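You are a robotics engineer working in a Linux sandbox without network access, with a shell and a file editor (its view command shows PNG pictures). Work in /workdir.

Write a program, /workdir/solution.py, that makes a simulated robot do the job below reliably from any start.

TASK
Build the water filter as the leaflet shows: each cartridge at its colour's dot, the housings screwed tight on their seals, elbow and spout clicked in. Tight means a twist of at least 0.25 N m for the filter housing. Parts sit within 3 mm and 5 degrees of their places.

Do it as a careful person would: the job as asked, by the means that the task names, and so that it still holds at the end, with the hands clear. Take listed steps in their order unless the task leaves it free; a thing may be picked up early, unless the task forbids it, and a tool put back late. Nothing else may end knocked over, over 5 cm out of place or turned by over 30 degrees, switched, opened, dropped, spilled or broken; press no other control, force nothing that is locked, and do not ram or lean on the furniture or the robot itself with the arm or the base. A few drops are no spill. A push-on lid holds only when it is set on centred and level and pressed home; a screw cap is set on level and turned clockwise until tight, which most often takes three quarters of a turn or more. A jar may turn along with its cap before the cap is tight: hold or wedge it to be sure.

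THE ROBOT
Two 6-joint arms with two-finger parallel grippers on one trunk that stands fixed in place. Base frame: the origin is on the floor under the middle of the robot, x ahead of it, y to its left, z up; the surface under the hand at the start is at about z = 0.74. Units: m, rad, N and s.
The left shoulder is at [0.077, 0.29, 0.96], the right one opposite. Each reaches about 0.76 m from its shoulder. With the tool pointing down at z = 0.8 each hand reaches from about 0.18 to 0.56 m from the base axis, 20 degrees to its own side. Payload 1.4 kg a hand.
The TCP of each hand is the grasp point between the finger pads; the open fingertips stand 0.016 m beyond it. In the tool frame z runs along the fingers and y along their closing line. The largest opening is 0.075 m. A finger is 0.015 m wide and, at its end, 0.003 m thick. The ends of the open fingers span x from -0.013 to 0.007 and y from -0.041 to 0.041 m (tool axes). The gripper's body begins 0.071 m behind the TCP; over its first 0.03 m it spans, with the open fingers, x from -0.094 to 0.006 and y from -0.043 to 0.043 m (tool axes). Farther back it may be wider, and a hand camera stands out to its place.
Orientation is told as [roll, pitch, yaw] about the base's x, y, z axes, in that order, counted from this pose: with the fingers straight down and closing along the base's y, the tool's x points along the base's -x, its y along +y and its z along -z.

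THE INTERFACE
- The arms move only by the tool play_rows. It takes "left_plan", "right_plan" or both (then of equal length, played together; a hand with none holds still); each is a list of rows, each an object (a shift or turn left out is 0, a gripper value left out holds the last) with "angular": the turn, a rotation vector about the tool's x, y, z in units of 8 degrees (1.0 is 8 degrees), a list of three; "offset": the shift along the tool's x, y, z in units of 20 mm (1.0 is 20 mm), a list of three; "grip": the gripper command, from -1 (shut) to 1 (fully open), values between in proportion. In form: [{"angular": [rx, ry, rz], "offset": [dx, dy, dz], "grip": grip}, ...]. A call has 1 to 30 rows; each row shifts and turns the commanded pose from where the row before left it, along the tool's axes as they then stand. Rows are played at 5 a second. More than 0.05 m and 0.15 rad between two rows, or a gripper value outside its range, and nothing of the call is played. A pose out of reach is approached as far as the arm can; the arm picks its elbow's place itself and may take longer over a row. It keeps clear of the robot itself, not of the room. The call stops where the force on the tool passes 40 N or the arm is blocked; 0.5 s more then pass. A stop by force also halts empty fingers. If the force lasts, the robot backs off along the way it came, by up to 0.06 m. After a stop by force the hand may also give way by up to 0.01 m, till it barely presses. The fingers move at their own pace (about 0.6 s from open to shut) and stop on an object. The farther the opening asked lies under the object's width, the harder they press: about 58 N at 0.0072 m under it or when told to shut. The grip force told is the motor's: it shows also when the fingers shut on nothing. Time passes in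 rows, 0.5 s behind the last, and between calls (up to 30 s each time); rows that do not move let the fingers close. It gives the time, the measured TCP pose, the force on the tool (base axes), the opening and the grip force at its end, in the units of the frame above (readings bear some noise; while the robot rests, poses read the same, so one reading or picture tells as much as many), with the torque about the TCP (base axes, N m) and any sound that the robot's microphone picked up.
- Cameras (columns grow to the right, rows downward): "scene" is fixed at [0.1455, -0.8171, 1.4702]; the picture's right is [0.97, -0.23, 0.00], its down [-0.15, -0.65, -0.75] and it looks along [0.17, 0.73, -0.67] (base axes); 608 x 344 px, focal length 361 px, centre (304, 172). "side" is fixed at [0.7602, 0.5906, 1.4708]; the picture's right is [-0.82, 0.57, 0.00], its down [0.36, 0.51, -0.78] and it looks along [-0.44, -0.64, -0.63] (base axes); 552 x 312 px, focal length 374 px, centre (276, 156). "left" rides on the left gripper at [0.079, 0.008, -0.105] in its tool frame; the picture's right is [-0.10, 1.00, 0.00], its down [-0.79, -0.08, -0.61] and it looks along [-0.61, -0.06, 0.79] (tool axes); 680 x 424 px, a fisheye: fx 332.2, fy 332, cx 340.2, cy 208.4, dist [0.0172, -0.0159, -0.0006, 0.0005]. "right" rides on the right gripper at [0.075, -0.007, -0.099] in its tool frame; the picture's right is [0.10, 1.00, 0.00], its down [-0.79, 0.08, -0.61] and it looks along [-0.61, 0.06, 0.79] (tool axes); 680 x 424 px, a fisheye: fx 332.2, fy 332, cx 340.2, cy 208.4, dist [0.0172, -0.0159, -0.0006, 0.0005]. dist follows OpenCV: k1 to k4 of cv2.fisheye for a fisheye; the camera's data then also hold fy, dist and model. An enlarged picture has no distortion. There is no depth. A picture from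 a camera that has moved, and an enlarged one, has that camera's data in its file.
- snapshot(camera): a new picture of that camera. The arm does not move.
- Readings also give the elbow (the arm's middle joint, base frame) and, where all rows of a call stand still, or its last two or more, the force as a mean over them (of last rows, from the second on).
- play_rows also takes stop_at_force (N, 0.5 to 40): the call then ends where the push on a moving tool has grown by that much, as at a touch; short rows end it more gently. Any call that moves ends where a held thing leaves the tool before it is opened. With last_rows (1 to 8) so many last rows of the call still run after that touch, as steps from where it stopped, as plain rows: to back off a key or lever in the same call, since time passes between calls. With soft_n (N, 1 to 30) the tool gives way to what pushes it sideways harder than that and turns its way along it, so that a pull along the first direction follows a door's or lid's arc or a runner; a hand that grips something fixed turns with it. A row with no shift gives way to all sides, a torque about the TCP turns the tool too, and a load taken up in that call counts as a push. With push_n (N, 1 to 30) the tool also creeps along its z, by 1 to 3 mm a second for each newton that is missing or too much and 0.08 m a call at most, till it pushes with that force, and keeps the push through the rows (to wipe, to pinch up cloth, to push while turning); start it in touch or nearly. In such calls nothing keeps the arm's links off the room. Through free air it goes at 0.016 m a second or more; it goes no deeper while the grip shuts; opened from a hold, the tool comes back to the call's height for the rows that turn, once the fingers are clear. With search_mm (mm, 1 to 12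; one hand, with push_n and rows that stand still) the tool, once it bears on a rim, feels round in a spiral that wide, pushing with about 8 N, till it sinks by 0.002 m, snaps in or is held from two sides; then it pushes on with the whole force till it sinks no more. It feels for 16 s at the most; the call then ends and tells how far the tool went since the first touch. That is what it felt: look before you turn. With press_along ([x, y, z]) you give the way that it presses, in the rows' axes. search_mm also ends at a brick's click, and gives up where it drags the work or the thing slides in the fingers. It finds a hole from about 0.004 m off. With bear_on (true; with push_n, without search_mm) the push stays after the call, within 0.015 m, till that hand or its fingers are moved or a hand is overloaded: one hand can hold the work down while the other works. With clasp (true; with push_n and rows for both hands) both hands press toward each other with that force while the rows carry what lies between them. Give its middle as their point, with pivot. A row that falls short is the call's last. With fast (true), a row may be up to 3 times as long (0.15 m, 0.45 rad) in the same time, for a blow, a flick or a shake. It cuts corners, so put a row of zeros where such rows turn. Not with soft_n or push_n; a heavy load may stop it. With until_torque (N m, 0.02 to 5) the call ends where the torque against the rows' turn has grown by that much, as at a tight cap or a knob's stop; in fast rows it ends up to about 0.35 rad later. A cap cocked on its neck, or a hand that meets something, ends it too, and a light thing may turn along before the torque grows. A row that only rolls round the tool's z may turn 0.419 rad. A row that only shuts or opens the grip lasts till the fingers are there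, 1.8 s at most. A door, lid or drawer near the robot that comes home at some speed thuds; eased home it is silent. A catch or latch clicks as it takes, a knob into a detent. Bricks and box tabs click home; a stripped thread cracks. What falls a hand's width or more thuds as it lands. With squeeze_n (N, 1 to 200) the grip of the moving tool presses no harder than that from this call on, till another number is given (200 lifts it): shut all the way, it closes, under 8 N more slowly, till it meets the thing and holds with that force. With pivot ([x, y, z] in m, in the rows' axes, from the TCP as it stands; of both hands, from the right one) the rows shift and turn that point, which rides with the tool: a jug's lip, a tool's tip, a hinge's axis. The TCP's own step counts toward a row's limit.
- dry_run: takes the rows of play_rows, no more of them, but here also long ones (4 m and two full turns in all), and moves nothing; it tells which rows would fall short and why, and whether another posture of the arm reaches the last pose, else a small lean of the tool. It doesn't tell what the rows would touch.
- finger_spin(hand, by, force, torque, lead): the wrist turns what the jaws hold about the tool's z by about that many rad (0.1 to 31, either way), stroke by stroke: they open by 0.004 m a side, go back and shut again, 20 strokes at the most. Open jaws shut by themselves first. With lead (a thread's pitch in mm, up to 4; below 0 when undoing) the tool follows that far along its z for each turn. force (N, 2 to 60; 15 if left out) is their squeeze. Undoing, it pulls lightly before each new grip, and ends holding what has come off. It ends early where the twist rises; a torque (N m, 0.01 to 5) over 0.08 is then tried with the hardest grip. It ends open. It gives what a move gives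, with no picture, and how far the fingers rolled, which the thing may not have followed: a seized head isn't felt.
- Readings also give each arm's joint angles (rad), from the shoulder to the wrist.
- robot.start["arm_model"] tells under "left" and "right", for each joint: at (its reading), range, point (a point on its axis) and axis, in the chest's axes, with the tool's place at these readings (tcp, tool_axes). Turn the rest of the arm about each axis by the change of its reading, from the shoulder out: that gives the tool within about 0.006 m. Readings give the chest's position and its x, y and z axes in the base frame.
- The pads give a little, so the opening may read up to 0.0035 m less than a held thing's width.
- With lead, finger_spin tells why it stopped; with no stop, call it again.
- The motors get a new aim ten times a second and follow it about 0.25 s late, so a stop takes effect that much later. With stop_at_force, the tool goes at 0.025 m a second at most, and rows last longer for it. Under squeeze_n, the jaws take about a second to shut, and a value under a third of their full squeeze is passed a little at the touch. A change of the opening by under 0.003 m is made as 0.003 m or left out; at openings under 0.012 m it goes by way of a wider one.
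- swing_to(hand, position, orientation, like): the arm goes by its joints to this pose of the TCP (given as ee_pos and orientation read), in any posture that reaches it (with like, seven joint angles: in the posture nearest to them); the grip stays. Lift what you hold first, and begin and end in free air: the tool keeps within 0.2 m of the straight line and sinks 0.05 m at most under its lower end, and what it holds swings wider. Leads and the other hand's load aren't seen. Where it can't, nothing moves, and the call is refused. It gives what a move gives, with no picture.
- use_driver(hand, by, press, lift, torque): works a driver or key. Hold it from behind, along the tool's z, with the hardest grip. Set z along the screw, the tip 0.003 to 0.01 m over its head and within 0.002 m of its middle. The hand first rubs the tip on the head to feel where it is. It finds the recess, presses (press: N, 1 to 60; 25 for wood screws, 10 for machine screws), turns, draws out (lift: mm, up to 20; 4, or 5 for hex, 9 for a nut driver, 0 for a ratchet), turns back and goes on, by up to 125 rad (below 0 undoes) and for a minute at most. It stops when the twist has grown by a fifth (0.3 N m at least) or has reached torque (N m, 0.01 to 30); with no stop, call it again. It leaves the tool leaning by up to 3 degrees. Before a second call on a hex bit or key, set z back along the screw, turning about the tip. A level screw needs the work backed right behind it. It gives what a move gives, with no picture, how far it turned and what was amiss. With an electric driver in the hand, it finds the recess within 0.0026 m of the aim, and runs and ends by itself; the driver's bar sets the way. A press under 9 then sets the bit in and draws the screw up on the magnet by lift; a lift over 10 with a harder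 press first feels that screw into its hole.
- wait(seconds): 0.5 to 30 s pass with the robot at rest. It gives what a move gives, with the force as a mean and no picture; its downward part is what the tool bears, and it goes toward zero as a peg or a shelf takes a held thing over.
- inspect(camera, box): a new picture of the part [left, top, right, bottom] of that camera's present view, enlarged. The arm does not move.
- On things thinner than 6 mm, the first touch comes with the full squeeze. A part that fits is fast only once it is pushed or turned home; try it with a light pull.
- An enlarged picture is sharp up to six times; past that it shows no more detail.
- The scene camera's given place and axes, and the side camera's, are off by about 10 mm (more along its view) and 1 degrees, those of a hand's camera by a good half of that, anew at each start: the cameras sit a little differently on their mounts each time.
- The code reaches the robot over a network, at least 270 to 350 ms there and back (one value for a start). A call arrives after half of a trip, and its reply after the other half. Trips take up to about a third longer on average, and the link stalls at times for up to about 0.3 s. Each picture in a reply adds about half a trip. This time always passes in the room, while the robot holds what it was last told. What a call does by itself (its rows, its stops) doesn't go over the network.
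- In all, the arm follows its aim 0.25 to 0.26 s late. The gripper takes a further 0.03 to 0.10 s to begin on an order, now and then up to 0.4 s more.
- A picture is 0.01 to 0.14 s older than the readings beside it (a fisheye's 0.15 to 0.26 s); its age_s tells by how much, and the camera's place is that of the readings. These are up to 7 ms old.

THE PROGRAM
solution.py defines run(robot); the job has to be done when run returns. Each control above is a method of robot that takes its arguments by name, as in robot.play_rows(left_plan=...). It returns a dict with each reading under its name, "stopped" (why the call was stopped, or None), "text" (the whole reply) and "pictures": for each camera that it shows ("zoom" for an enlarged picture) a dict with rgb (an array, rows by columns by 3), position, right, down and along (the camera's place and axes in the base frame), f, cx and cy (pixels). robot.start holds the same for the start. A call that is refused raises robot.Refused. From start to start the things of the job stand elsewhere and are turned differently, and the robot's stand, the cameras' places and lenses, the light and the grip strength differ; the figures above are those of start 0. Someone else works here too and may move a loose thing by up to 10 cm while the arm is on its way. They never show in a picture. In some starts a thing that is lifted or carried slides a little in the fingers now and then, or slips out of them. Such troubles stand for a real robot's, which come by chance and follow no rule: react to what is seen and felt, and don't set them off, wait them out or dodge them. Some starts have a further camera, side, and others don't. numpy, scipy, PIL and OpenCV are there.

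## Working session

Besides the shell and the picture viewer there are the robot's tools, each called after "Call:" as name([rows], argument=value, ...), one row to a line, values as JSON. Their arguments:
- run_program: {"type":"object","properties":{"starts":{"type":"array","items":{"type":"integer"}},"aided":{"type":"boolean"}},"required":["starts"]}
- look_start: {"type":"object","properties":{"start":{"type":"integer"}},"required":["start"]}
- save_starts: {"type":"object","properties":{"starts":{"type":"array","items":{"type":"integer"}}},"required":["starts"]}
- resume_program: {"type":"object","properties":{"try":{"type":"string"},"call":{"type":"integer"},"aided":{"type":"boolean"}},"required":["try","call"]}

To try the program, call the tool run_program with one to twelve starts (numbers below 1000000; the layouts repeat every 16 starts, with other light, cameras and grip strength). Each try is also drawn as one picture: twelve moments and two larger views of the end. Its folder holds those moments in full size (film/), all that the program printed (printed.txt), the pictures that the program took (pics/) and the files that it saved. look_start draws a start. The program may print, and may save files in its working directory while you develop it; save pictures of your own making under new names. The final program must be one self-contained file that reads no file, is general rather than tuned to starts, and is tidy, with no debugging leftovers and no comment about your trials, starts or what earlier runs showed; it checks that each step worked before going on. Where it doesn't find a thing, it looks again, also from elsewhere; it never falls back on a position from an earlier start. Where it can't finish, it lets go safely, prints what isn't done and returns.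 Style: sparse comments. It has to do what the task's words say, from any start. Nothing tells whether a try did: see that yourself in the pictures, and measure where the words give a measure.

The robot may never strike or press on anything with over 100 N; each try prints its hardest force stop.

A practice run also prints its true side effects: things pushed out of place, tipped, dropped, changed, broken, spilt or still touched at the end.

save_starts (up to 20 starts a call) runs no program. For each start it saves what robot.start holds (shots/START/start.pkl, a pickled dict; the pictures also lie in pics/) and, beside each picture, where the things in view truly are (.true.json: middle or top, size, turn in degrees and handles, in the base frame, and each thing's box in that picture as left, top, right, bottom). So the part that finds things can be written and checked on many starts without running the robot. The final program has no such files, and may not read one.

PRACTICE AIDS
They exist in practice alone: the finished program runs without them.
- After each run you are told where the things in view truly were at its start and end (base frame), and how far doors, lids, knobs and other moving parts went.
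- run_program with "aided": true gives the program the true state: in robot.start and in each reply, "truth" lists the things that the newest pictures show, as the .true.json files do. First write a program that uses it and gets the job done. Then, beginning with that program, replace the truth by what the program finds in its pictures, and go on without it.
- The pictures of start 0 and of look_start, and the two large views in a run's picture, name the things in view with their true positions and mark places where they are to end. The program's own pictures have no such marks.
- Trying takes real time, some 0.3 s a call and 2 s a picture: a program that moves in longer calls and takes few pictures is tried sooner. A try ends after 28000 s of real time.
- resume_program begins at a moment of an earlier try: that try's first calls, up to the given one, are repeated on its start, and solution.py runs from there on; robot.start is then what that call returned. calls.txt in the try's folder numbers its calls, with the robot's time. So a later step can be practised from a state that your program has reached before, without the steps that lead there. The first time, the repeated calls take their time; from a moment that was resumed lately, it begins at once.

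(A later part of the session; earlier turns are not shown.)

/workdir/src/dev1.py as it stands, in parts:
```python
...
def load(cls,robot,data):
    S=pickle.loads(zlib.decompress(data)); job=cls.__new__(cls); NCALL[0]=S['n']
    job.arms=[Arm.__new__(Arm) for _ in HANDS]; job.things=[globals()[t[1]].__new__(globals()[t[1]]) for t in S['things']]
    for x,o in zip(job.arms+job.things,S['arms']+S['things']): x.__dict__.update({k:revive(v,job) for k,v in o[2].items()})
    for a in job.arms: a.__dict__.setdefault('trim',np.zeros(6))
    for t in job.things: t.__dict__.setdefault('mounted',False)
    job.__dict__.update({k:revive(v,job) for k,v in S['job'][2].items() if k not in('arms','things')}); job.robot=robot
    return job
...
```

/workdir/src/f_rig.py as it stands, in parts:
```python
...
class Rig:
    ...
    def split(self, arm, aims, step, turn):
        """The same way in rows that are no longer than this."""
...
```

Call:
run_program(starts=[32,33,34,35,36,37,38,39,40,41,42,43], aided=true)

```text
start 32: the program ran to its end; ended at 1929 s after 790 calls; force stops 0; side effects: none; picture: runs/046_start32/film.png
truly, at the start (base frame, m): water filter base middle [0.56, 0.073, 0.77], turned -94.0 degrees; red seal middle [0.22, 0.035, 0.751], turned -86.0 degrees; white filter cartridge middle [0.27, -0.461, 0.789], turned 1.0 degrees; red seal middle [0.227, -0.054, 0.751], turned -86.0 degrees; black filter cartridge middle [0.313, -0.314, 0.789], turned 12.0 degrees; red seal middle [0.234, -0.144, 0.751], turned -86.0 degrees; green filter cartridge middle [0.337, -0.447, 0.789], turned 48.0 degrees; filter housing middle [0.292, 0.15, 0.769], turned -91.0 degrees; filter housing middle [0.327, 0.36, 0.769], turned 28.0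 degrees; filter housing middle [0.426, 0.126, 0.769], turned 106.0 degrees; swan-neck spout middle [0.487, -0.237, 0.747], turned -93.0 degrees; blue inlet elbow middle [0.434, -0.491, 0.748], turned -124.0 degrees; wooden rest middle [0.227, -0.054, 0.744], turned -86.0 degrees
truly, at the end (base frame, m): water filter base middle [0.559, 0.074, 0.77], turned -94.0 degrees; red seal middle [0.568, 0.073, 0.772], turned -11.0 degrees; white filter cartridge middle [0.574, 0.165, 0.835], turned 67.0 degrees; red seal middle [0.575, 0.165, 0.772], turned 166.0 degrees; black filter cartridge middle [0.567, 0.073, 0.835], turned 7.0 degrees; red seal middle [0.561, -0.018, 0.772], turned 123.0 degrees; green filter cartridge middle [0.56, -0.018, 0.835], turned -176.0 degrees; filter housing middle [0.567, 0.073, 0.832], turned 179.0 degrees; filter housing middle [0.56, -0.019, 0.832], turned 168.0 degrees; filter housing middle [0.574, 0.165, 0.832], turned 78.0 degrees; swan-neck spout middle [0.554, -0.12, 0.866], turned -93.0 degrees; blue inlet elbow middle [0.579, 0.233, 0.794], turned -95.0 degrees
EXC

start 33: the simulator could not run this start; take another

start 34: the simulator could not run this start; take another

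start 35: the program ran to its end; ended at 1707 s after 684 calls; force stops 0; side effects: none; picture: runs/046_start35/film.png
truly, at the start (base frame, m): water filter base middle [0.467, 0.0, 0.77], turned 59.0 degrees; red seal middle [0.234, 0.078, 0.751], turned -84.0 degrees; white filter cartridge middle [0.291, -0.294, 0.789], turned -8.0 degrees; red seal middle [0.244, -0.012, 0.751], turned -84.0 degrees; black filter cartridge middle [0.252, -0.196, 0.789], turned 57.0 degrees; red seal middle [0.254, -0.101, 0.751], turned -84.0 degrees; green filter cartridge middle [0.366, -0.345, 0.789], turned -101.0 degrees; filter housing middle [0.251, 0.244, 0.769], turned -170.0 degrees; filter housing middle [0.314, 0.374, 0.769], turned -14.0 degrees; filter housing middle [0.471, 0.264, 0.769], turned -92.0 degrees; swan-neck spout middle [0.455, -0.247, 0.747], turned -90.0 degrees; blue inlet elbow middle [0.56, -0.38, 0.748], turned -123.0 degrees; wooden rest middle [0.244, -0.012, 0.744], turned -84.0 degrees; leaflet middle [0.721, -0.001, 0.873], turned -91.0 degrees
truly, at the end (base frame, m): water filter base middle [0.466, 0.0, 0.77], turned 59.0 degrees; red seal middle [0.507, 0.083, 0.772], turned -29.0 degrees; white filter cartridge middle [0.412, -0.075, 0.835], turned 51.0 degrees; red seal middle [0.413, -0.076, 0.772], turned 20.0 degrees; black filter cartridge middle [0.459, 0.004, 0.835], turned 155.0 degrees; red seal middle [0.459, 0.003, 0.772], turned -146.0 degrees; green filter cartridge middle [0.506, 0.083, 0.835], turned 18.0 degrees; filter housing middle [0.46, 0.004, 0.832], turned 143.0 degrees; filter housing middle [0.507, 0.083, 0.832], turned 103.0 degrees; filter housing middle [0.412, -0.075,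 0.832], turned 153.0 degrees; swan-neck spout middle [0.559, 0.17, 0.865], turned 59.0 degrees; blue inlet elbow middle [0.377, -0.133, 0.794], turned 60.0 degrees

start 36: the program ran to its end; ended at 1826 s after 740 calls; force stops 0; side effects: none; picture: runs/046_start36/film.png
truly, at the start (base frame, m): water filter base middle [0.491, 0.054, 0.77], turned -89.0 degrees; red seal middle [0.36, 0.074, 0.751], turned -90.0 degrees; white filter cartridge middle [0.456, -0.34, 0.789], turned 118.0 degrees; red seal middle [0.36, -0.016, 0.751], turned -90.0 degrees; black filter cartridge middle [0.372, -0.185, 0.789], turned -150.0 degrees; red seal middle [0.36, -0.106, 0.751], turned -90.0 degrees; green filter cartridge middle [0.357, -0.326, 0.789], turned 12.0 degrees; filter housing middle [0.356, 0.335, 0.769], turned 27.0 degrees; filter housing middle [0.505, 0.492, 0.769], turned 94.0 degrees; filter housing middle [0.508, 0.314, 0.769], turned 20.0 degrees; swan-neck spout middle [0.558, -0.195, 0.747], turned -94.0 degrees; blue inlet elbow middle [0.569, -0.308, 0.748], turned -119.0 degrees; wooden rest middle [0.36, -0.016, 0.744], turned -90.0 degrees; leaflet middle [0.718, 0.142, 0.873], turned -91.0 degrees
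truly, at the end (base frame, m): water filter base middle [0.492, 0.055, 0.77], turned -89.0 degrees; red seal middle [0.5, 0.054, 0.772], turned -46.0 degrees; white filter cartridge middle [0.498, 0.147, 0.835], turned -121.0 degrees; red seal middle [0.499, 0.147, 0.772], turned -168.0 degrees; black filter cartridge middle [0.5, 0.055, 0.835], turned -129.0 degrees; red seal middle [0.502, -0.036, 0.772], turned -73.0 degrees; green filter cartridge middle [0.502, -0.037, 0.835], turned 73.0 degrees; filter housing middle [0.498, 0.147, 0.832], turned 125.0 degrees; filter housing middle [0.5, 0.055, 0.832], turned -167.0 degrees; filter housing middle [0.501, -0.037, 0.832], turned -176.0 degrees; swan-neck spout middle [0.503, -0.139, 0.865], turned -89.0 degrees; blue inlet elbow middle [0.496, 0.215, 0.794], turned -89.0 degrees

start 37: the simulator could not run this start; take another

start 38: the simulator could not run this start; take another

start 39: the simulator could not run this start; take another

start 40: the simulator could not run this start; take another

start 41: the simulator could not run this start; take another

start 42: the simulator could not run this start; take another

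start 43: the program ran to its end; ended at 438 s after 161 calls; force stops 0; side effects: none; picture: runs/046_start43/film.png
truly, at the start (base frame, m): water filter base middle [0.557, 0.096, 0.77], turned 91.0 degrees; red seal middle [0.265, 0.168, 0.751], turned -63.0 degrees; white filter cartridge middle [0.322, -0.278, 0.789], turned -138.0 degrees; red seal middle [0.306, 0.088, 0.751], turned -63.0 degrees; black filter cartridge middle [0.32, -0.138, 0.789], turned -153.0 degrees; red seal middle [0.347, 0.008, 0.751], turned -63.0 degrees; green filter cartridge middle [0.416, -0.382, 0.789], turned 91.0 degrees; filter housing middle [0.258, 0.289, 0.769], turned -139.0 degrees; filter housing middle [0.44, 0.453, 0.769], turned -37.0 degrees; filter housing middle [0.437, 0.306, 0.769], turned -93.0 degrees; swan-neck spout middle [0.504, -0.178, 0.747], turned -96.0 degrees; blue inlet elbow middle [0.392, -0.291, 0.748], turned -68.0 degrees; wooden rest middle [0.306, 0.088, 0.744], turned -63.0 degrees
truly, at the end (base frame, m): water filter base middle [0.557, 0.096, 0.77], turned 91.0 degrees; red seal middle [0.264, 0.168, 0.751], turned -63.0 degrees; white filter cartridge middle [0.322, -0.278, 0.789], turned -138.0 degrees; red seal middle [0.556, -0.001, 0.783], turned 119.0 degrees; black filter cartridge middle [0.32, -0.138, 0.789], turned -153.0 degrees; red seal middle [0.548, 0.095, 0.772], turned -166.0 degrees; green filter cartridge middle [0.416, -0.382, 0.789], turned 91.0 degrees; filter housing middle [0.258, 0.289, 0.769], turned -139.0 degrees; filter housing middle [0.44, 0.453, 0.769], turned -37.0 degrees; filter housing middle [0.437, 0.306, 0.769], turned -93.0 degrees; swan-neck spout middle [0.504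, -0.178, 0.747], turned -96.0 degrees; blue inlet elbow middle [0.392, -0.291, 0.748], turned -68.0 degrees; tall plate hoop middle [0.39, -0.762, 0.798], turned -90.0 degrees
EXC
```

```bash
cd /workdir && ls -d runs/046* && for s in 33 34 37; do ls runs/046_start$s 2>/dev/null | head -5; done; free -m; df -h /workdir | tail -1; for s in 32 35 36 43; do echo == $s; grep -a "TROUBLE\|DONE\|STOPPED\|Error\|hand over" runs/046_start$s/note.txt | cut -c1-150; done
```

```text
runs/046_start32
runs/046_start33
runs/046_start34
runs/046_start35
runs/046_start36
runs/046_start37
runs/046_start38
runs/046_start39
runs/046_start40
runs/046_start41
runs/046_start42
runs/046_start43
note.txt
pics
printed.txt
solution.py
note.txt
pics
printed.txt
solution.py
note.txt
pics
printed.txt
solution.py
               total        used        free      shared  buff/cache   available
Mem:            3984         357        3640          13         210        3626
Swap:              0           0           0
/dev/vda        252G  3.6G   78G   5% /
== 32
[76] DONE seal [('red seal', [-0.6, 8.0, 32.0], -11.0, [0.057, 0.057, 0.004]), ('red seal', [147.9, -323.5, 11.0], -86.0, [0.057, 0.057, 0.004]), ('re
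[111] DONE seal [('red seal', [0.4, 8.1, 32.0], -11.0, [0.057, 0.057, 0.004]), ('red seal', [-91.8, 8.6, 32.0], 166.0, [0.057, 0.057, 0.004]), ('red s
[140] TROUBLE fit_seal Trouble('no free way for the left arm') 
[146] TROUBLE fit_seal Trouble('no free way for the left arm') 
[151] DONE seal [('red seal', [0.4, 8.1, 32.0], -11.0, [0.057, 0.057, 0.004]), ('red seal', [-91.8, 8.6, 32.0], 166.0, [0.057, 0.057, 0.004]), ('red s
[153] TROUBLE fit_cartridge Trouble('no free way for the left arm') 
[155] TROUBLE fit_cartridge Trouble('no free way for the left arm') 
[199] DONE black cartridge [('black filter c', [0.4, 8.1, 95.0], 7.0, [0.037, 0.037, 0.098])]
[207] hand over white cartridge right
[245] DONE white cartridge [('white filter c', [-90.8, 7.7, 95.0], 67.0, [0.037, 0.037, 0.098])]
[274] DONE green cartridge [('green filter c', [91.7, 7.4, 95.0], -176.0, [0.037, 0.037, 0.098])]
[390] DONE housing [('filter housing', [-0.6, 8.0, 92.0], 179.0, [0.058, 0.058, 0.117]), ('filter housing', [-269.1, -252.4, 29.0], 28.0, [0.058, 0.05
[470] TROUBLE fit_housing Trouble('a pose is out of reach of the left arm') 
[535] STOPPED stopped in row 6 (left hand): the torque grew by the amount asked; the commanded pose is now the measured one
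[545] DONE housing [('filter housing', [-0.6, 8.0, 92.0], 179.0, [0.058, 0.058, 0.117]), ('filter housing', [-269.1, -252.4, 29.0], 28.0, [0.058, 0.05
[688] DONE housing [('filter housing', [0.4, 8.1, 92.0], 179.0, [0.058, 0.058, 0.117]), ('filter housing', [92.7, 7.5, 92.0], 168.0, [0.058, 0.058, 0.
[699] hand over elbow right
[741] DONE elbow [('blue inlet elb', [-160.0, 8.9, 54.0], -95.0, [0.032, 0.016, 0.046])]
[781] TROUBLE plug_in Trouble('the spout did not snap in') 
[783] TROUBLE plug_in Trouble('no free way for the right arm') 
[784] TROUBLE plug_in Trouble('no free way for the right arm') 
[785] TROUBLE plug_in Trouble('no free way for the right arm') 
[786] TROUBLE plug_in Trouble('no free way for the right arm') 
[787] TROUBLE plug_in Trouble('no free way for the right arm') 
[788] TROUBLE plug_in Trouble('no free way for the right arm') 
== 35
[92] DONE seal [('red seal', [-54.0, 239.4, 11.0], -84.0, [0.057, 0.057, 0.004]), ('red seal', [-125.1, 185.0, 11.0], -84.0, [0.057, 0.057, 0.004]), (
[140] DONE seal [('red seal', [-54.0, 239.4, 11.0], -84.0, [0.057, 0.057, 0.004]), ('red seal', [-93.0, 7.1, 32.0], 20.0, [0.057, 0.057, 0.004]), ('re
[181] DONE seal [('red seal', [92.3, 7.6, 32.0], -29.0, [0.057, 0.057, 0.004]), ('red seal', [-93.0, 7.1, 32.0], 20.0, [0.057, 0.057, 0.004]), ('red s
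[215] DONE black cartridge [('black filter c', [0.3, 7.2, 95.0], 155.0, [0.037, 0.037, 0.098])]
[251] DONE white cartridge [('white filter c', [-91.6, 6.8, 95.0], 51.0, [0.037, 0.037, 0.098])]
[283] DONE green cartridge [('green filter c', [92.3, 7.6, 95.0], 18.0, [0.037, 0.037, 0.098])]
[291] hand over housing left
[376] STOPPED stopped in row 7 (left hand): the torque grew by the amount asked; the commanded pose is now the measured one
[387] DONE housing [('filter housing', [-0.2, 8.1, 92.0], 142.0, [0.058, 0.058, 0.117]), ('filter housing', [241.8, 323.8, 29.0], -14.0, [0.058, 0.058
[470] STOPPED stopped in row 6 (right hand): the torque grew by the amount asked; the commanded pose is now the measured one
[480] DONE housing [('filter housing', [0.3, 7.2, 92.0], 142.0, [0.058, 0.058, 0.117]), ('filter housing', [243.2, 323.4, 29.0], -14.0, [0.058, 0.058,
[560] STOPPED stopped in row 7 (left hand): the torque grew by the amount asked; the commanded pose is now the measured one
[570] DONE housing [('filter housing', [0.3, 7.2, 92.0], 143.0, [0.058, 0.058, 0.117]), ('filter housing', [92.3, 7.6, 92.0], 103.0, [0.058, 0.058, 0.
[581] hand over elbow right
[625] DONE elbow [('blue inlet elb', [-159.8, 7.8, 54.0], 60.0, [0.032, 0.016, 0.046])]
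[635] hand over spout right
[682] DONE spout [('swan-neck spou', [193.6, 7.8, 125.0], 59.0, [0.099, 0.015, 0.189])]
== 36
[111] DONE seal [('red seal', [0.2, 9.0, 32.0], -46.0, [0.057, 0.057, 0.004]), ('red seal', [66.7, -134.2, 11.0], -89.0, [0.057, 0.057, 0.004]), ('red
[143] DONE seal [('red seal', [0.1, 8.0, 32.0], -46.0, [0.057, 0.057, 0.004]), ('red seal', [-91.9, 7.6, 32.0], -168.0, [0.057, 0.057, 0.004]), ('red 
[174] DONE seal [('red seal', [0.1, 8.0, 32.0], -46.0, [0.057, 0.057, 0.004]), ('red seal', [-91.9, 7.6, 32.0], -168.0, [0.057, 0.057, 0.004]), ('red 
[209] DONE black cartridge [('black filter c', [0.1, 8.0, 95.0], -129.0, [0.037, 0.037, 0.098])]
[247] DONE white cartridge [('white filter c', [-92.9, 7.6, 95.0], -122.0, [0.037, 0.037, 0.098])]
[286] DONE green cartridge [('green filter c', [92.1, 7.4, 95.0], 73.0, [0.037, 0.037, 0.098])]
[324] TROUBLE fit_housing Trouble('no free way for the left arm') 
[368] STOPPED stopped in row 6 (left hand): the torque grew by the amount asked; the commanded pose is now the measured one
[378] DONE housing [('filter housing', [-282.3, -131.1, 29.0], 27.0, [0.058, 0.058, 0.117]), ('filter housing', [0.1, 8.0, 92.0], -167.0, [0.058, 0.05
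[456] STOPPED stopped in row 6 (left hand): the torque grew by the amount asked; the commanded pose is now the measured one
[466] DONE housing [('filter housing', [-91.9, 7.6, 92.0], 125.0, [0.058, 0.058, 0.117]), ('filter housing', [0.1, 8.0, 92.0], -167.0, [0.058, 0.058, 
[586] STOPPED stopped in row 7 (right hand): the torque grew by the amount asked; the commanded pose is now the measured one
[596] DONE housing [('filter housing', [-91.9, 7.6, 92.0], 125.0, [0.058, 0.058, 0.117]), ('filter housing', [0.1, 8.0, 92.0], -167.0, [0.058, 0.058, 
[606] hand over elbow right
[649] DONE elbow [('blue inlet elb', [-159.9, 6.8, 54.0], -89.0, [0.032, 0.016, 0.046])]
[661] hand over spout right
[712] TROUBLE plug_in Trouble('the spout did not snap in') 
[735] DONE spout [('swan-neck spou', [194.2, 7.6, 125.0], -89.0, [0.099, 0.015, 0.189])]
== 43
[107] DONE seal [('red seal', [79.1, 290.7, 11.0], -63.0, [0.057, 0.057, 0.004]), ('red seal', [-2.6, 251.1, 11.0], -63.0, [0.057, 0.057, 0.004]), ('r
[136] TROUBLE fit_seal Lost('the seal is not where it was') 
[156] TROUBLE fit_seal Trouble('no way was found to take the seal') 
[156] TROUBLE fit_seal Trouble('no way was found to take the seal') 
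[156] TROUBLE fit_seal Trouble('no way was found to take the seal') 
[156] TROUBLE fit_seal Trouble('no way was found to take the seal') 
[156] TROUBLE fit_seal Trouble('no way was found to take the seal') 
[159] TROUBLE fit_seal Lost('the seal is not where it was') 
```

```bash
cd /workdir && for s in 33 34 37 38 39 40 41 42; do echo == $s $(ls runs/046_start$s | wc -l) $(ls runs/046_start$s/pics | wc -l) $(stat -c %y runs/046_start$s/note.txt | cut -c12-19) "$(cat runs/046_start$s/printed.txt | tail -2)"; tail -2 runs/046_start$s/note.txt | cut -c1-150; done; for s in 32 35 36 43; do stat -c %y runs/046_start$s/note.txt; du -sh runs/046_start$s; done; dmesg 2>/dev/null | tail -20 | cut -c1-200
```

```text
== 33 4 46 20:06:55 
== 34 4 40 20:07:26 
== 37 4 40 20:07:22 
== 38 4 40 20:07:21 
== 39 19 644 20:55:27 
[601] TROUBLE fit_seal Trouble('not found: seal') 
[713] TROUBLE fit_seal Trouble('not found: seal') 
== 40 4 44 20:06:57 
== 41 4 28 20:07:55 
== 42 13 382 20:32:32 
[248] TROUBLE fit_seal Trouble('not found: seal') 
[376] TROUBLE fit_seal Trouble('not found: seal') 
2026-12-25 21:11:40.007081930 +0000
87M	runs/046_start32
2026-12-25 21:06:30.216639076 +0000
83M	runs/046_start35
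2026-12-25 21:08:47.145153559 +0000
88M	runs/046_start36
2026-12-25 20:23:58.612876342 +0000
27M	runs/046_start43
```

```bash
cd /workdir && python - <<'EOF'
import pickle,numpy as np,time
for s in (32,35,36,43):
    L=pickle.load(open(f'runs/046_start{s}/log.pkl','rb'))
    w=np.array([l['wall'] for l in L]); c=np.array([l['cpu'] for l in L])
    print(s,time.strftime('%H:%M:%S',time.gmtime(w[0])),time.strftime('%H:%M:%S',time.gmtime(w[-1])),'cpu',round(c[-1]),'calls',len(L), 'pics',sum(l['name'] in('snapshot','inspect') for l in L))
    print([time.strftime('%H:%M',time.gmtime(x)) for x in w[::50]])
EOF
```

```text
32 20:06:57 21:11:45 cpu 345 calls 790 pics 136
['20:06', '20:19', '20:22', '20:24', '20:26', '20:27', '20:30', '20:32', '20:34', '20:44', '20:48', '20:53', '20:56', '21:05', '21:08', '21:09']
35 20:07:54 21:06:35 cpu 284 calls 684 pics 141
['20:07', '20:21', '20:22', '20:24', '20:25', '20:27', '20:29', '20:31', '20:34', '20:43', '20:48', '20:53', '20:56', '21:05']
36 20:07:26 21:08:56 cpu 317 calls 740 pics 137
['20:07', '20:20', '20:22', '20:23', '20:25', '20:27', '20:29', '20:32', '20:34', '20:45', '20:49', '20:53', '20:56', '21:05', '21:07']
43 20:06:57 20:24:03 cpu 98 calls 161 pics 51
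['20:06', '20:19', '20:21', '20:23']
```

```bash
cd /workdir && python - <<'EOF'
import pickle,numpy as np,time
L=pickle.load(open(f'runs/046_start32/log.pkl','rb'))
for a,b in zip(L[545:690],L[546:691]):
    print(b['n'],b['name'][:5],[v for k,v in b['k'].items() if 'plan' in k],'w%.1f'%(b['wall']-a['wall']),'c%.1f'%(b['cpu']-a['cpu']),'t%.1f'%(b['r'].get('time_s',0)-a['r'].get('time_s',0)),end=' | ')
EOF
echo; grep -a "turned\|tighten\|stroke" runs/046_start32/note.txt | cut -c1-110 | tail -32
```

```text
547 play_ [18] w4.5 c0.3 t5.0 | 548 inspe [] w1.9 c0.0 t-1336.8 | 549 play_ [2] w1.4 c0.1 t1339.1 | 550 play_ [5] w1.6 c0.0 t2.1 | 551 play_ [4] w1.8 c0.0 t1.9 | 552 play_ [4] w1.5 c0.0 t1.9 | 553 play_ [1] w2.9 c0.0 t2.4 | 554 play_ [3] w2.9 c0.0 t1.6 | 555 inspe [] w2.5 c0.0 t-1349.0 | 556 play_ [26] w12.4 c0.2 t1356.3 | 557 play_ [26] w12.2 c0.2 t6.5 | 558 play_ [1] w2.4 c0.0 t1.3 | 559 inspe [] w2.6 c0.0 t-1364.1 | 560 play_ [16] w7.6 c0.2 t1369.3 | 561 inspe [] w2.2 c0.0 t-1369.3 | 562 play_ [16] w5.9 c0.1 t1374.6 | 563 inspe [] w2.3 c0.0 t-1374.6 | 564 play_ [1] w3.3 c0.7 t1377.3 | 565 inspe [] w2.0 c0.0 t-1377.3 | 566 play_ [16] w4.9 c0.1 t1382.5 | 567 inspe [] w2.1 c0.0 t-1382.5 | 568 play_ [17] w5.4 c0.1 t1387.9 | 569 inspe [] w2.2 c0.0 t-1387.9 | 570 play_ [1] w3.9 c0.7 t1390.7 | 571 play_ [9] w4.4 c0.0 t2.8 | 572 inspe [] w2.2 c0.0 t-1393.5 | 573 play_ [10] w3.5 c0.1 t1397.6 | 574 inspe [] w2.2 c0.0 t-1397.6 | 575 play_ [26] w7.1 c0.2 t1404.9 | 576 inspe [] w2.2 c0.0 t-1404.9 | 577 play_ [4] w4.1 c0.8 t1408.4 | 578 play_ [4] w2.0 c0.0 t1.8 | 579 play_ [2] w1.7 c0.0 t1.4 | 580 play_ [2] w3.6 c0.0 t1.4 | 581 play_ [2] w3.4 c0.0 t1.5 | 582 play_ [2] w4.0 c0.0 t1.7 | 583 play_ [2] w4.6 c0.0 t1.6 | 584 play_ [2] w3.4 c0.0 t1.4 | 585 play_ [1] w2.2 c0.0 t1.5 |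 586 play_ [4] w1.0 c0.0 t1.8 | 587 play_ [1] w1.2 c0.2 t1.7 | 588 play_ [27] w3.6 c0.1 t6.6 | 589 play_ [20] w2.9 c0.2 t5.2 | 590 inspe [] w1.8 c0.0 t-1436.0 | 591 play_ [4] w1.4 c0.1 t1438.7 | 592 play_ [1] w2.6 c0.0 t2.1 | 593 play_ [7] w8.0 c0.0 t2.8 | 594 play_ [7] w6.6 c0.0 t2.9 | 595 play_ [2] w3.4 c0.0 t1.5 | 596 play_ [1] w2.2 c0.0 t1.4 | 597 play_ [13] w1.8 c0.0 t3.7 | 598 play_ [1] w2.3 c0.0 t2.0 | 599 play_ [7] w8.8 c0.0 t3.2 | 600 play_ [7] w6.4 c0.0 t2.5 | 601 play_ [2] w3.1 c0.0 t1.5 | 602 play_ [1] w2.9 c0.0 t1.4 | 603 play_ [13] w2.4 c0.0 t3.7 | 604 play_ [1] w2.1 c0.0 t2.0 | 605 play_ [7] w5.5 c0.0 t2.4 | 606 play_ [7] w5.1 c0.0 t2.5 | 607 play_ [2] w3.2 c0.0 t1.5 | 608 play_ [1] w2.5 c0.0 t1.9 | 609 play_ [13] w2.2 c0.0 t3.6 | 610 play_ [1] w2.4 c0.0 t1.9 | 611 play_ [7] w6.0 c0.0 t2.9 | 612 play_ [7] w5.0 c0.0 t2.4 | 613 play_ [2] w3.5 c0.0 t1.5 | 614 play_ [1] w5.9 c0.1 t2.3 | 615 play_ [13] w409.6 c72.9 t33.5 | 616 play_ [1] w1.7 c0.0 t1.8 | 617 play_ [7] w4.0 c0.0 t2.5 | 618 play_ [7] w4.5 c0.0 t2.6 | 619 play_ [2] w2.4 c0.0 t1.5 | 620 play_ [1] w1.7 c0.0 t1.4 | 621 play_ [13] w1.6 c0.0 t3.7 | 622 play_ [1] w1.7 c0.0 t1.8 | 623 play_ [7] w4.6 c0.0 t2.8 | 624 play_ [7] w4.3 c0.0 t2.4 | 625 play_ [2] w2.8 c0.0 t1.5 | 626 play_ [1] w1.7 c0.0 t1.5 | 627 play_ [13] w1.6 c0.0 t3.7 | 628 play_ [1] w1.9 c0.0 t1.9 | 629 play_ [7] w4.6 c0.0 t2.4 | 630 play_ [7] w4.7 c0.0 t2.5 | 631 play_ [2] w2.7 c0.0 t1.5 | 632 play_ [1] w1.9 c0.0 t1.4 | 633 play_ [7] w1.2 c0.0 t2.5 | 634 play_ [1] w2.1 c0.0 t2.0 | 635 play_ [4] w3.6 c0.0 t1.9 | 636 play_ [4] w3.6 c0.0 t1.9 | 637 play_ [4] w3.6 c0.0 t1.8 | 638 play_ [4] w3.6 c0.0 t1.9 | 639 play_ [8] w6.6 c0.0 t3.4 | 640 play_ [2] w2.8 c0.0 t1.4 | 641 play_ [1] w2.7 c0.0 t1.9 | 642 play_ [7] w1.1 c0.0 t2.5 | 643 play_ [1] w1.9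 c0.0 t1.8 | 644 play_ [4] w3.4 c0.0 t1.8 | 645 play_ [4] w3.4 c0.0 t1.9 | 646 play_ [4] w3.3 c0.0 t1.8 | 647 play_ [4] w3.3 c0.0 t1.9 | 648 play_ [8] w6.6 c0.0 t3.4 | 649 play_ [2] w3.0 c0.0 t1.6 | 650 play_ [1] w1.6 c0.0 t1.4 | 651 play_ [7] w1.0 c0.0 t2.5 | 652 play_ [1] w2.3 c0.0 t2.4 | 653 play_ [4] w3.9 c0.0 t1.8 | 654 play_ [4] w3.6 c0.0 t1.8 | 655 play_ [4] w3.6 c0.0 t1.9 | 656 play_ [4] w3.6 c0.0 t1.8 | 657 play_ [8] w7.1 c0.0 t3.5 | 658 play_ [2] w3.2 c0.0 t1.4 | 659 play_ [1] w2.3 c0.0 t1.5 | 660 play_ [7] w1.1 c0.0 t2.5 | 661 play_ [1] w2.2 c0.0 t1.8 | 662 play_ [4] w3.5 c0.0 t1.9 | 663 play_ [4] w3.9 c0.0 t1.8 | 664 play_ [4] w4.0 c0.0 t1.9 | 665 play_ [4] w3.8 c0.0 t1.8 | 666 play_ [8] w6.4 c0.0 t3.3 | 667 play_ [7] w4.9 c0.0 t2.5 | 668 play_ [2] w2.7 c0.0 t1.4 | 669 play_ [1] w1.8 c0.0 t1.5 | 670 play_ [6] w1.0 c0.0 t2.2 | 671 play_ [1] w1.9 c0.0 t1.9 | 672 play_ [4] w3.3 c0.0 t1.8 | 673 play_ [4] w3.4 c0.0 t1.9 | 674 play_ [4] w3.6 c0.0 t1.9 | 675 play_ [4] w3.3 c0.0 t1.8 | 676 play_ [8] w7.3 c0.0 t3.9 | 677 play_ [2] w2.9 c0.0 t1.4 | 678 play_ [1] w2.1 c0.0 t1.5 | 679 play_ [4] w1.0 c0.0 t2.0 | 680 play_ [1] w2.4 c0.0 t2.1 | 681 play_ [4] w3.8 c0.0 t1.8 | 682 play_ [1] w2.1 c0.0 t1.5 | 683 play_ [4] w0.9 c0.0 t1.9 | 684 play_ [17] w2.0 c0.2 t4.6 | 685 inspe [] w1.4 c0.0 t-1670.7 | 686 play_ [21] w2.6 c0.2 t1676.8 | 687 inspe [] w1.4 c0.0 t-1676.8 | 688 snaps [] w1.7 c0.6 t0.0 | 689 play_ [1] w2.7 c1.5 t1682.0 | 690 play_ [30] w3.2 c0.2 t7.3 | 691 inspe [] w1.4 c0.0 t-1689.3 | 
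[600] turned 160 False [0.26 0.11 0.12]
[606] turned 239 False [0.26 0.21 0.16]
[612] turned 319 False [0.21 0.21 0.14]
[618] turned 398 False [ 0.09 -0.3   0.1 ]
[624] turned 478 False [ 0.16 -0.13  0.14]
[630] turned 557 True [ 0.1  -0.06  0.13]
[635] tighten 0.23546681262143482 [-0.1388  0.4013  0.1056]
[636] tighten 0.26869535754565826 [-0.1418  0.4252  0.1069]
[637] tighten 0.1933911505909742 [-0.1231  0.3685  0.1367]
[638] tighten 0.21702655978207003 [-0.0778  0.4583  0.0675]
[639] turned 597 True [ 0.19 -0.06  0.1 ]
[644] tighten 0.2544789458425919 [-0.0127  0.4021  0.1461]
[645] tighten 0.253913004791808 [0.0602 0.1808 0.1087]
[646] tighten 0.1896617789490506 [-0.1841  0.2245  0.1075]
[647] tighten 0.34725335129217727 [0.027  0.1664 0.1186]
[648] turned 636 True [0.18 0.09 0.13]
[653] tighten 0.3495097241002961 [-0.3954  0.5902  0.1154]
[654] tighten 0.36543845398628905 [-0.3456  0.5287  0.1266]
[655] tighten 0.3729639815073188 [-0.3365  0.6647  0.1263]
[656] tighten 0.3114792965749163 [-0.2865  0.5729  0.1257]
[657] turned 675 True [ 0.14 -0.26  0.11]
[662] tighten 0.2385014645691885 [-0.053   0.3029  0.1549]
[663] tighten 0.07677949844338813 [-0.0348  0.2923  0.146 ]
[664] tighten 0.19650712834072068 [-0.0952  0.1648  0.1569]
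[665] tighten 0.20031691318722322 [-0.0834  0.1447  0.147 ]
[667] turned 706 True [ 0.13 -0.12  0.05]
[672] tighten 0.3103262440278929 [-0.0199  0.4553  0.1076]
[673] tighten 0.2698162086731811 [-0.0292  0.3354  0.0884]
[674] tighten 0.19288992578945602 [-0.1462  0.3151  0.0976]
[675] tighten 0.08026738624684121 [-0.2791  0.5078  0.1052]
[676] turned 721 True [0.14 0.24 0.59]
[681] tighten 0.555943826110747 [0.1304 0.3669 0.3277]
```

```bash
cd /workdir && for s in 32 35 36; do echo == $s; grep -a "turned\|tighten\|stroke\|on base housing" runs/046_start$s/note.txt | python3 -c "
import sys,re
for l in sys.stdin:
    l=l.strip()
    if 'stroke' in l: print('\n'+l[:90])
    elif 'turned' in l: w=l.split(); print(w[2]+w[3][0],'(%s)'%l.split()[-1].strip(']'),end=' ')
    elif 'tighten' in l: print('t%.2f/%.2f'%(float(l.split()[2]),float(l.replace(']','').split()[-1])),end=' ')
    else: print('\n  ',l[:130],end='')
"; echo; done
```

```text
== 32

[307] stroke left [ 0.    -0.5   -0.866] [110.  20.] 70.0
90F (0.12) 179F (0.12) 269F (0.14) 359F () 448F () 537T (0.09) t0.14/0.12 t0.08/0.13 t-0.01/0.11 t0.13/0.09 587F (0.12) 676T (0.06) t0.10/0.13 t0.06/0.14 t-0.02/0.08 t0.06/0.15 706T (0.48) t0.44/0.44 t0.51/0.53 
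   [389] on base housing [0.75, 0.76] 218 [-0.0521  7.8138 34.0284  1.0996  0.2014 -0.    ]
[432] stroke left [ 0.     -0.342  -0.9397] [120.  20.] 80.0
100T (0.16) t0.07/0.05 t0.03/0.11 t0.00/0.12 t0.05/0.07 139T (0.08) t0.08/0.10 t0.08/0.12 t-0.03/0.12 t0.04/0.09 198T (0.07) t0.10/0.08 t0.09/0.09 t-0.02/0.11 t0.01/0.09 
[473] stroke left [ 0.     -0.342  -0.9397] [120.  20.] 80.0
278T (0.09) t0.08/0.09 t0.05/0.11 t-0.02/0.09 t0.05/0.08 337T (0.08) t0.10/0.04 t0.06/0.10 t0.06/0.05 t0.05/0.10 396F (0.15) 495T (0.08) t0.10/0.11 t0.06/0.12 t0.01/0.10 t0.04/0.09 535T (0.14) t0.04/0.11 t0.03/0.10 t0.01/0.09 t0.08/0.08 574T (0.04) t0.07/0.12 t0.10/0.11 t0.10/0.09 t0.08/0.11 596T (-0.17) t0.52/0.46 
   [544] on base housing [0.8, 0.81] 223 [-92.0383   7.846   33.9117  -1.6001   2.2261   0.0008]
[586] stroke right [ 0.     -0.9848 -0.1736] [160.  80.] 119.99999999999999
80F (0.13) 160F (0.12) 239F (0.16) 319F (0.14) 398F () 478F (0.14) 557T (0.13) t0.24/0.11 t0.27/0.11 t0.19/0.14 t0.22/0.07 597T () t0.25/0.15 t0.25/0.11 t0.19/0.11 t0.35/0.12 636T (0.13) t0.35/0.12 t0.37/0.13 t0.37/0.13 t0.31/0.13 675T (0.11) t0.24/0.15 t0.08/0.15 t0.20/0.16 t0.20/0.15 706T (0.05) t0.31/0.11 t0.27/0.09 t0.19/0.10 t0.08/0.11 721T (0.59) t0.56/0.33 
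   [687] on base housing [0.74, 0.74] 227 [91.8742  7.7691 33.8988 -3.583  -0.0727 -0.0009]
== 35

[332] stroke left [ 0.     -0.1736 -0.9848] [130. -50.] 59.99999999999999
179F (0.03) 358F (0.09) 538F (0.11) 717F (0.09) 727T (-0.08) t0.44/0.48 t0.51/0.48 
   [386] on base housing [0.64, 0.64] 216 [ 0.3482  8.55   33.7612  8.0392 -0.3087 -0.0056]
[425] stroke right [ 0.     -0.1736 -0.9848] [230.  50.] 130.0
179F (0.13) 359F (0.09) 538F () 717F (0.13) 726T (-0.05) t0.52/0.47 
   [479] on base housing [0.7, 0.71] 227 [-92.0263   8.0147  33.7213  -1.347    3.8721   0.0002]
[516] stroke left [ 0.     -0.1736 -0.9848] [140. -40.] 70.0
179F (0.12) 359F (0.07) 538F (0.13) 717F (0.07) 728T (-0.06) t0.49/0.49 
   [569] on base housing [0.65, 0.64] 216 [91.8065  8.2468 33.6213  0.8143  2.8869 -0.0004]
== 36

[322] stroke left [ 0.     -0.1736 -0.9848] [130. -50.] 59.99999999999999

[324] stroke left [ 0.     -0.1736 -0.9848] [130. -50.] 59.99999999999999
180F (0.05) 359F (0.11) 539F (0.09) 718F (0.11) 727T () t0.50/0.58 
   [377] on base housing [0.73, 0.73] 216 [-0.0616  7.7833 33.941  -0.7367  2.4651  0.0002]
[412] stroke left [ 0.     -0.1736 -0.9848] [140. -40.] 70.0
180F (0.03) 359F (0.07) 539F (0.11) 718F (0.07) 727T (-0.11) t0.51/0.52 
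   [465] on base housing [0.71, 0.7] 222 [-91.9871   7.6207  34.1405  -6.2138   6.5543   0.0015]
[503] stroke right [ 0.     -0.342  -0.9397] [190.  50.] 130.0
119T (0.09) t0.10/0.11 t0.09/0.10 t0.05/0.12 t0.02/0.09 158T (0.13) t0.08/0.11 t0.05/0.12 t0.11/0.07 t0.09/0.12 236T (0.11) t0.07/0.08 t0.06/0.11 t0.08/0.09 t0.09/0.12 314F (0.09) 453T (0.03) t0.10/0.11 t0.09/0.11 t0.12/0.08 t0.08/0.11 492T (0.11) t0.16/0.13 t0.15/0.05 t0.11/0.11 t0.11/0.11 570T (0.05) t0.14/0.11 t0.10/0.05 t0.09/0.09 t0.07/0.07 609T (0.12) t0.05/0.07 t0.04/0.09 t0.02/0.08 t0.07/0.10 646T () t0.54/0.46 
   [595] on base housing [0.64, 0.64] 219 [92.1338  8.0567 33.9718  6.4499  6.4533 -0.0007]
```

```bash
cd /workdir && for s in 32 35 36; do echo == $s; grep -a -A400 "DONE housing" runs/046_start$s/note.txt | grep -a "snap\|strength\|SOUND\|left \|on base [es]" | grep -av "housing\|pick\|stroke\|TROUBLE" | cut -c1-120 | awk '/\] snap/{printf "%s(%s %s) ", $3, $(NF-2), $NF; next}{print}' | tail -32; done; cat runs/046_start43/note.txt | tail -32 | cut -c1-160
```

```text
== 32
[429] left -1.8
[535] STOPPED stopped in row 6 (left hand): the torque grew by the amount asked; the commanded pose is now the measured 
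[583] left 0.2
[729] left 1.4
[729] strength 15.519085219978727
6.0([-8.5 8.8]) 8.0([-1.3 8.6]) 10.0([3.7 9.2]) 12.0(0.9 ]) [734] SOUND heard: snap ['stopped', 'text', 'time_s', 'chest position', 'chest axes', 'heard', 'truth', 'pictures']
14.0(-0.8 ]) [740] on base elbow [0.72] 97 [-151.9925    8.065    30.5456    1.8555    2.5408 3131.1481]
[770] left 1.1
[770] strength 9.49017153816591
6.0([-2.4 8.2]) 8.0([-3.5 10.8]) 9.5([0.7 5.4]) 9.5(3.7 ]) 9.5(3.7 ]) [781] on base spout [0.67] 213 [151.8358   8.1921  31.0949  -3.3308  -3.4741  24.5525]
== 35
[422] left 0.3
[513] left -0.1
[560] STOPPED stopped in row 7 (left hand): the torque grew by the amount asked; the commanded pose is now the measured 
[614] left 1.2
[614] strength 13.246132380729042
6.0([-0.3 6.9]) 8.0(1.9 8.6]) 10.0(0.5 13.6]) [618] SOUND heard: snap ['stopped', 'text', 'time_s', 'chest position', 'chest axes', 'heard', 'truth', 'pictures']
12.0([-0.9 15.5]) [624] on base elbow [0.61] 87 [ -152.018      7.9498    30.5438    -3.1734     7.6614 -3133.7749]
[668] left 0.8
[668] strength 15.927637133207837
6.0(0.9 5.1]) 8.0([-4.5 10.3]) 10.0(-1.4 ]) 12.0(-0.8 ]) 14.0([-1.3 17.1]) 15.9([-7.5 20.1]) [675] SOUND heard: snap ['stopped', 'text', 'time_s', 'chest position', 'chest axes', 'heard', 'truth', 'pictures']
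15.9([-5.2 17.7]) [681] on base spout [0.59] 209 [152.0853   8.0597  29.0234  -3.8615   6.1352 -10.3304]
== 36
[409] left 0.3
[456] STOPPED stopped in row 6 (left hand): the torque grew by the amount asked; the commanded pose is now the measured 
[500] left -1.2
[638] left 1.0
[638] strength 25.540668832340675
6.0([-4.5 6.9]) 8.0(1.5 11.6]) 10.0([-1. 12.2]) [642] SOUND heard: snap ['stopped', 'text', 'time_s', 'chest position', 'chest axes', 'heard', 'truth', 'pictures']
12.0(1. 14.7]) [648] on base elbow [0.77] 100 [ -152.0099     8.0113    30.4601    -2.1837     6.63   -3141.011 ]
[701] left 1.6
[701] strength 8.951747789138155
6.0([-4. 8.9]) 8.0([-4.1 10.2]) 9.0([-3.8 9.6]) 9.0([-6.7 9.4]) 9.0([-4. 11.6]) [712] on base spout [0.66] 197 [151.8965   8.0777  30.9028  -2.2932  -3.4972   9.3661]
[723] strength 27.176332532279687
6.0([-7.3 10.5]) 8.0(5.6 14.5]) 10.0(0.9 ]) [727] SOUND heard: snap ['stopped', 'text', 'time_s', 'chest position', 'chest axes', 'heard', 'truth', 'pictures']
12.0([-0.8 19.4]) [734] on base spout [0.71] 207 [151.8882   7.9192  30.1513  -8.873   13.0917   1.2459]
[159] Traceback (most recent call last):
  File "solution.py", line 2718, in run
    c.build()
    ~~~~~~~^^
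  File "solution.py", line 2364, in build
    self.fit_alike(self.seals, shift(places + EZ * PLATE[2]), self.fit_seal)
    ~~~~~~~~~~~~~~^^^^^^^^^^^^^^^^^^^^^^^^^^^^^^^^^^^^^^^^^^^^^^^^^^^^^^^^^^
  File "solution.py", line 2377, in fit_alike
    self.persist(step, part)
    ~~~~~~~~~~~~^^^^^^^^^^^^
  File "solution.py", line 2716, in <lambda>
    c.persist=lambda step,*parts: None if (parts[0].done if parts else c.dots is not None) else persist(step,*parts)
                                                                                                ~~~~~~~^^^^^^^^^^^^^
  File "solution.py", line 2392, in persist
    raise trouble
  File "solution.py", line 2386, in persist
    step(*parts)
    ~~~~^^^^^^^^
  File "solution.py", line 2434, in fit_seal
    arm = self.nearest_arm(seal) if seal.mounted else self.loop_seal(seal)
                                                      ~~~~~~~~~~~~~~^^^^^^
  File "solution.py", line 2447, in loop_seal
    arm, over = self.bring(seal)
                ~~~~~~~~~~^^^^^^
  File "solution.py", line 2177, in bring
    self.pick(part, *self.best_pick(part, ends))
    ~~~~~~~~~^^^^^^^^^^^^^^^^^^^^^^^^^^^^^^^^^^^
  File "solution.py", line 2194, in pick
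    raise Lost(part)
<run_path>.Lost: the seal is not where it was

[159] CHECKPOINT
```

```bash
cd /workdir && for s in 43 39 42; do echo == $s; grep -av "\] base\|\] sink\|look over\|CHECK" runs/046_start$s/note.txt | sed -n '1,26p' | cut -c1-140; ls runs/046_start$s/*.jpg | xargs -n1 basename | tr '\n' ' '; echo; done
```

```text
== 43
[50] choose [[0.8, 1.0, 0.8], [0.8, 1.0, 0.8], [0.8, 3.4, 0.8]]
[54] pick seal left 0.77 [-1.5599 -0.3683  0.    ]
[60] seize [-0.5791  1.6651  3.071  -3.7159 -0.0802 -0.1929] 0.0047 0.004
[62] gauge seal 0.8 54 [ -1.2068   0.586   -1.0392  11.2707 -13.2957  -4.868 ] [ 0.  0.  0.  0. -0.  0. -0. -0.  0.]
[67] gauge first 0.59 117
[67] gauge seal 0.59 117 [ -1.324   -0.3115   0.7101  -1.6827 -11.5944  -1.4099] [-0.2889  0.6772 -0.0641 -0.4141  0.1902  0.4575  1.6599 -2
[73] lasso [25.4086 -0.0721 55.8657]
[74] lasso [26.6832 -1.394  53.2888]
[79] on base seal [0.21, 0.55, 0.56, 0.57, 0.09, 0.13] 115 [  0.5902   7.3423  39.4099 241.1965 179.3068 -31.3045]
[79] press left -0.21899807175077157 0.023249629853465584 [-0.0144  0.0262  0.0511] [ 0.0755 -0.0436 -0.9962]
[89] pressed [-1.8184  0.6845 -1.3248] [-0.0177 -0.0151  0.    ]
[93] on base seal [0.54, 0.57, 0.58, 0.59, 0.33, 0.51] 94 [ -0.0396   8.5251  32.5423  -1.7439 -17.2655   5.1996]
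[93] press left -0.1224732219256619 0.026349267266776947 [0.0263 0.0064 0.037 ] [ 0.4226 -0.     -0.9063]
[102] pressed [-1.7477 -0.0805 -4.3823] [0.0007 0.0263 0.    ]
[106] on base seal [0.66, 0.23, 0.27, 0.29, 0.24, 0.51] 87 [ -0.29     9.1496  29.3836  10.0395 -24.5269   0.2469]
[107] DONE seal [('red seal', [79.1, 290.7, 11.0], -63.0, [0.057, 0.057, 0.004]), ('red seal', [-2.6, 251.1, 11.0], -63.0, [0.057, 0.057, 0.
[107] choose [[1.0, 0.8], [3.4, 0.8]]
[110] pick seal left 0.9 [-2.4242  1.3264  0.    ]
[116] seize [ 0.0916  0.153   1.5791  3.9909 -0.9908  3.3504] 0.0055 0.004
[118] gauge seal 0.73 49 [ -2.0054   0.833   -2.9258  12.3148 -17.7761  -1.4939] [ 0.  0.  0. -0.  0. -0.  0. -0.  0.]
[122] gauge seal 0.9 50 [ 0.2397  0.4261 -0.3053  3.4555 -2.3872  0.5995] [-0.0694 -0.2654 -0.0945 -0.1714  0.0381 -0.3734  1.5962 -1.3863  
[126] gauge seal 0.78 80 [-0.4925 -1.2072  1.9347  6.7278 19.4959  1.9411] [ 0.0055  1.2772  0.8066 -0.475  -0.3863  0.4008 -0.5512 -2.7762 
[132] lasso [24.437  -0.9929 54.4873]
[133] lasso [26.7742 -0.6255 54.3356]
[136] on base seal [0.02, 0.04, 0.02, 0.04, 0.06, 0.06] 49 [ -92.2186    8.2256   38.8632 -204.8617 -157.0738    0.6924]
[136] TROUBLE fit_seal Lost('the seal is not where it was') 
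f062_gauge.jpg f067_gauge.jpg f079_onbase.jpg f093_onbase.jpg f106_onbase.jpg f118_gauge.jpg f122_gauge.jpg f126_gauge.jpg f136_onbase.jpg 
== 39
[46] choose [[0.8, 0.8, 0.8], [0.8, 0.8, 0.8], [0.8, 0.8, 0.8]]
[49] pick seal right 0.94 [-0.3235  1.0067  0.    ]
[52] seize [-0.1076 -0.4116 -0.5656 -0.0688  5.3753  0.3422] 0.0043 0.004
[54] gauge seal 0.86 56 [ -0.4882   0.2248  -2.1605  15.0146 -20.7524  -1.7977] [ 0.  0.  0.  0.  0. -0.  0. -0.  0.]
[59] gauge seal 0.68 105 [ 0.0131  0.2237 -0.223  -0.8994 13.5106 -0.0443] [-0.0038  0.1263  0.9311 -0.0462  0.3538  0.4774 -0.9807 -4.3094 
[65] lasso [24.6416  1.1208 53.219 ]
[66] lasso [25.9164  0.957  53.2113]
[71] on base seal [0.25, 0.63, 0.64, 0.64, 0.19, 0.61] 103 [ -0.5572   7.7649  37.9553 228.4594  -8.4342 -23.4073]
[71] press right -0.2793762742697483 0.024663688542638635 [-0.      0.0327  0.0479] [ 0.2588 -0.     -0.9659]
[78] pressed [-1.6686  0.0868 -0.5014] [0.0247 0.0007 0.    ]
[82] on base seal [0.56, 0.48, 0.44, 0.52, 0.37, 0.37] 86 [ -0.6305   7.9748  30.8223 -11.7916 -38.1123  -0.0059]
[83] DONE seal [('red seal', [-88.8, -108.0, 11.0], -90.0, [0.057, 0.057, 0.004]), ('red seal', [1.2, -110.1, 11.0], -90.0, [0.057, 0.057, 0
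[83] choose [[0.8, 0.8], [0.8, 0.8]]
[87] pick seal left 0.95 [-0.8551 -2.1271  0.    ]
[92] seize [-0.8641 -0.3054 -0.5788 -1.7191 -3.0826  2.2769] 0.0043 0.004
[94] gauge seal 0.85 54 [ -0.8517   0.473   -2.4063  14.2599 -19.9413  -2.386 ] [ 0.  0.  0.  0.  0.  0. -0. -0.  0.]
[99] gauge seal 0.66 119 [-0.81    0.7093  0.3493  1.8324 46.0983 -1.7852] [-0.6309 -0.2386 -0.6298 -0.8738  0.305  -0.6366  0.8598 -2.4302 
[105] lasso [23.6006  0.6199 53.399 ]
[106] lasso [24.3221  0.2766 52.9445]
[111] on base seal [0.68, 0.66, 0.6, 0.65, 0.7, 0.69] 79 [ -91.626     7.4992   35.8854   93.438  -221.0639   24.2593]
[111] press left -0.2849321062299564 0.024966051686478027 [-0.0685  0.0165  0.0461] [ 0.1294 -0.2241 -0.9659]
[117] pressed [-0.8108 -0.4063  3.7891] [ 0.0092 -0.0232  0.    ]
[122] on base seal [0.61, 0.59, 0.61, 0.27, 0.18, 0.61] 95 [-92.4019   8.5252  37.4071 262.9132  -7.1838 -26.4527]
[122] press left -0.24557554474288537 0.025067357488097016 [-0.0918  0.0331  0.0482] [ 0.1294 -0.2241 -0.9659]
[130] pressed [-0.7996 -0.2682 -1.2692] [0.0251 0.0005 0.    ]
[134] on base seal [0.52, 0.3, 0.35, 0.57, 0.29, 0.39] 77 [-92.6136   8.1359  28.508  -54.4398  38.7199   0.9133]
f054_gauge.jpg f059_gauge.jpg f071_onbase.jpg f082_onbase.jpg f094_gauge.jpg f099_gauge.jpg f111_onbase.jpg f122_onbase.jpg f134_onbase.jpg f145_gauge.jpg f150_gauge.jpg f159_onbase.jpg 
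== 42
[48] choose [[0.8, 0.8, 0.8], [0.8, 0.8, 0.8], [0.8, 0.8, 0.8]]
[51] pick seal left 0.87 [-1.185   1.7981  0.    ]
[58] seize [-0.5391  0.561  -0.3792  1.1614 -0.5725  0.502 ] 0.0046 0.004
[60] gauge seal 0.77 60 [ -0.4427  -0.2471  -2.5981   1.5954 -13.1189   1.5841] [ 0.  0.  0. -0.  0.  0.  0.  0. -0.]
[66] gauge seal 0.74 129 [-0.9484 -0.1052 -1.4274 -3.6632 -0.7111  2.7754] [-0.4196  0.0828  1.1266 -0.3194 -0.7759 -1.4042  2.1333  0.5606 
[72] lasso [23.7643  0.1209 57.388 ]
[73] lasso [24.4241 -0.1173 57.0475]
[79] on base seal [0.47, 0.57, 0.6, 0.55, 0.09, 0.59] 98 [ -0.2929   8.2978  37.8588 172.9951 165.7438  20.1895]
[79] press left -0.19233843816902313 0.025212713889896054 [-0.0182  0.0254  0.048 ] [ 0.4967 -0.2868 -0.8192]
[88] pressed [-1.2857  1.1742 -0.0284] [-0.0129 -0.0216  0.    ]
[92] on base seal [0.66, 0.37, 0.39, 0.24, 0.59, 0.41] 87 [ 0.2918  9.0734 29.3432 14.8238  3.5447 -0.1347]
[93] DONE seal [('red seal', [138.6, 146.8, 11.0], -99.0, [0.057, 0.057, 0.004]), ('red seal', [55.7, 181.9, 11.0], -99.0, [0.057, 0.057, 0.
[93] choose [[0.8, 0.8], [0.8, 0.8]]
[97] pick seal right 0.87 [-4.8111  2.2254  0.    ]
[103] seize [ 2.1121 -1.8892  0.3323  0.9794  0.1175 -3.1739] 0.0046 0.004
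[105] gauge seal 0.7 61 [  1.1851  -0.5332  -1.9566  27.9273 -37.0463 -13.365 ] [ 0.  0.  0.  0.  0. -0. -0.  0.  0.]
[110] gauge seal 0.66 94 [ 1.2227  0.5754 -0.6304 13.3489 29.6545 -7.7129] [ 0.0938  0.4105 -1.0085  0.0151 -0.0788  0.2931 -0.6503 -2.447  
[115] lasso [26.0749  0.8662 54.2342]
[116] lasso [26.5988  0.7154 54.2257]
[121] on base seal [0.33, 0.1, 0.12, 0.1, 0.15, 0.12] 81 [-91.5939   7.6553  23.439   42.3498 153.7335   0.539 ]
[121] TROUBLE fit_seal Lost('the seal is not where it was') 
[248] TROUBLE fit_seal Trouble('not found: seal') 
[376] TROUBLE fit_seal Trouble('not found: seal') 
f060_gauge.jpg f066_gauge.jpg f079_onbase.jpg f092_onbase.jpg f105_gauge.jpg f110_gauge.jpg f121_onbase.jpg 
```

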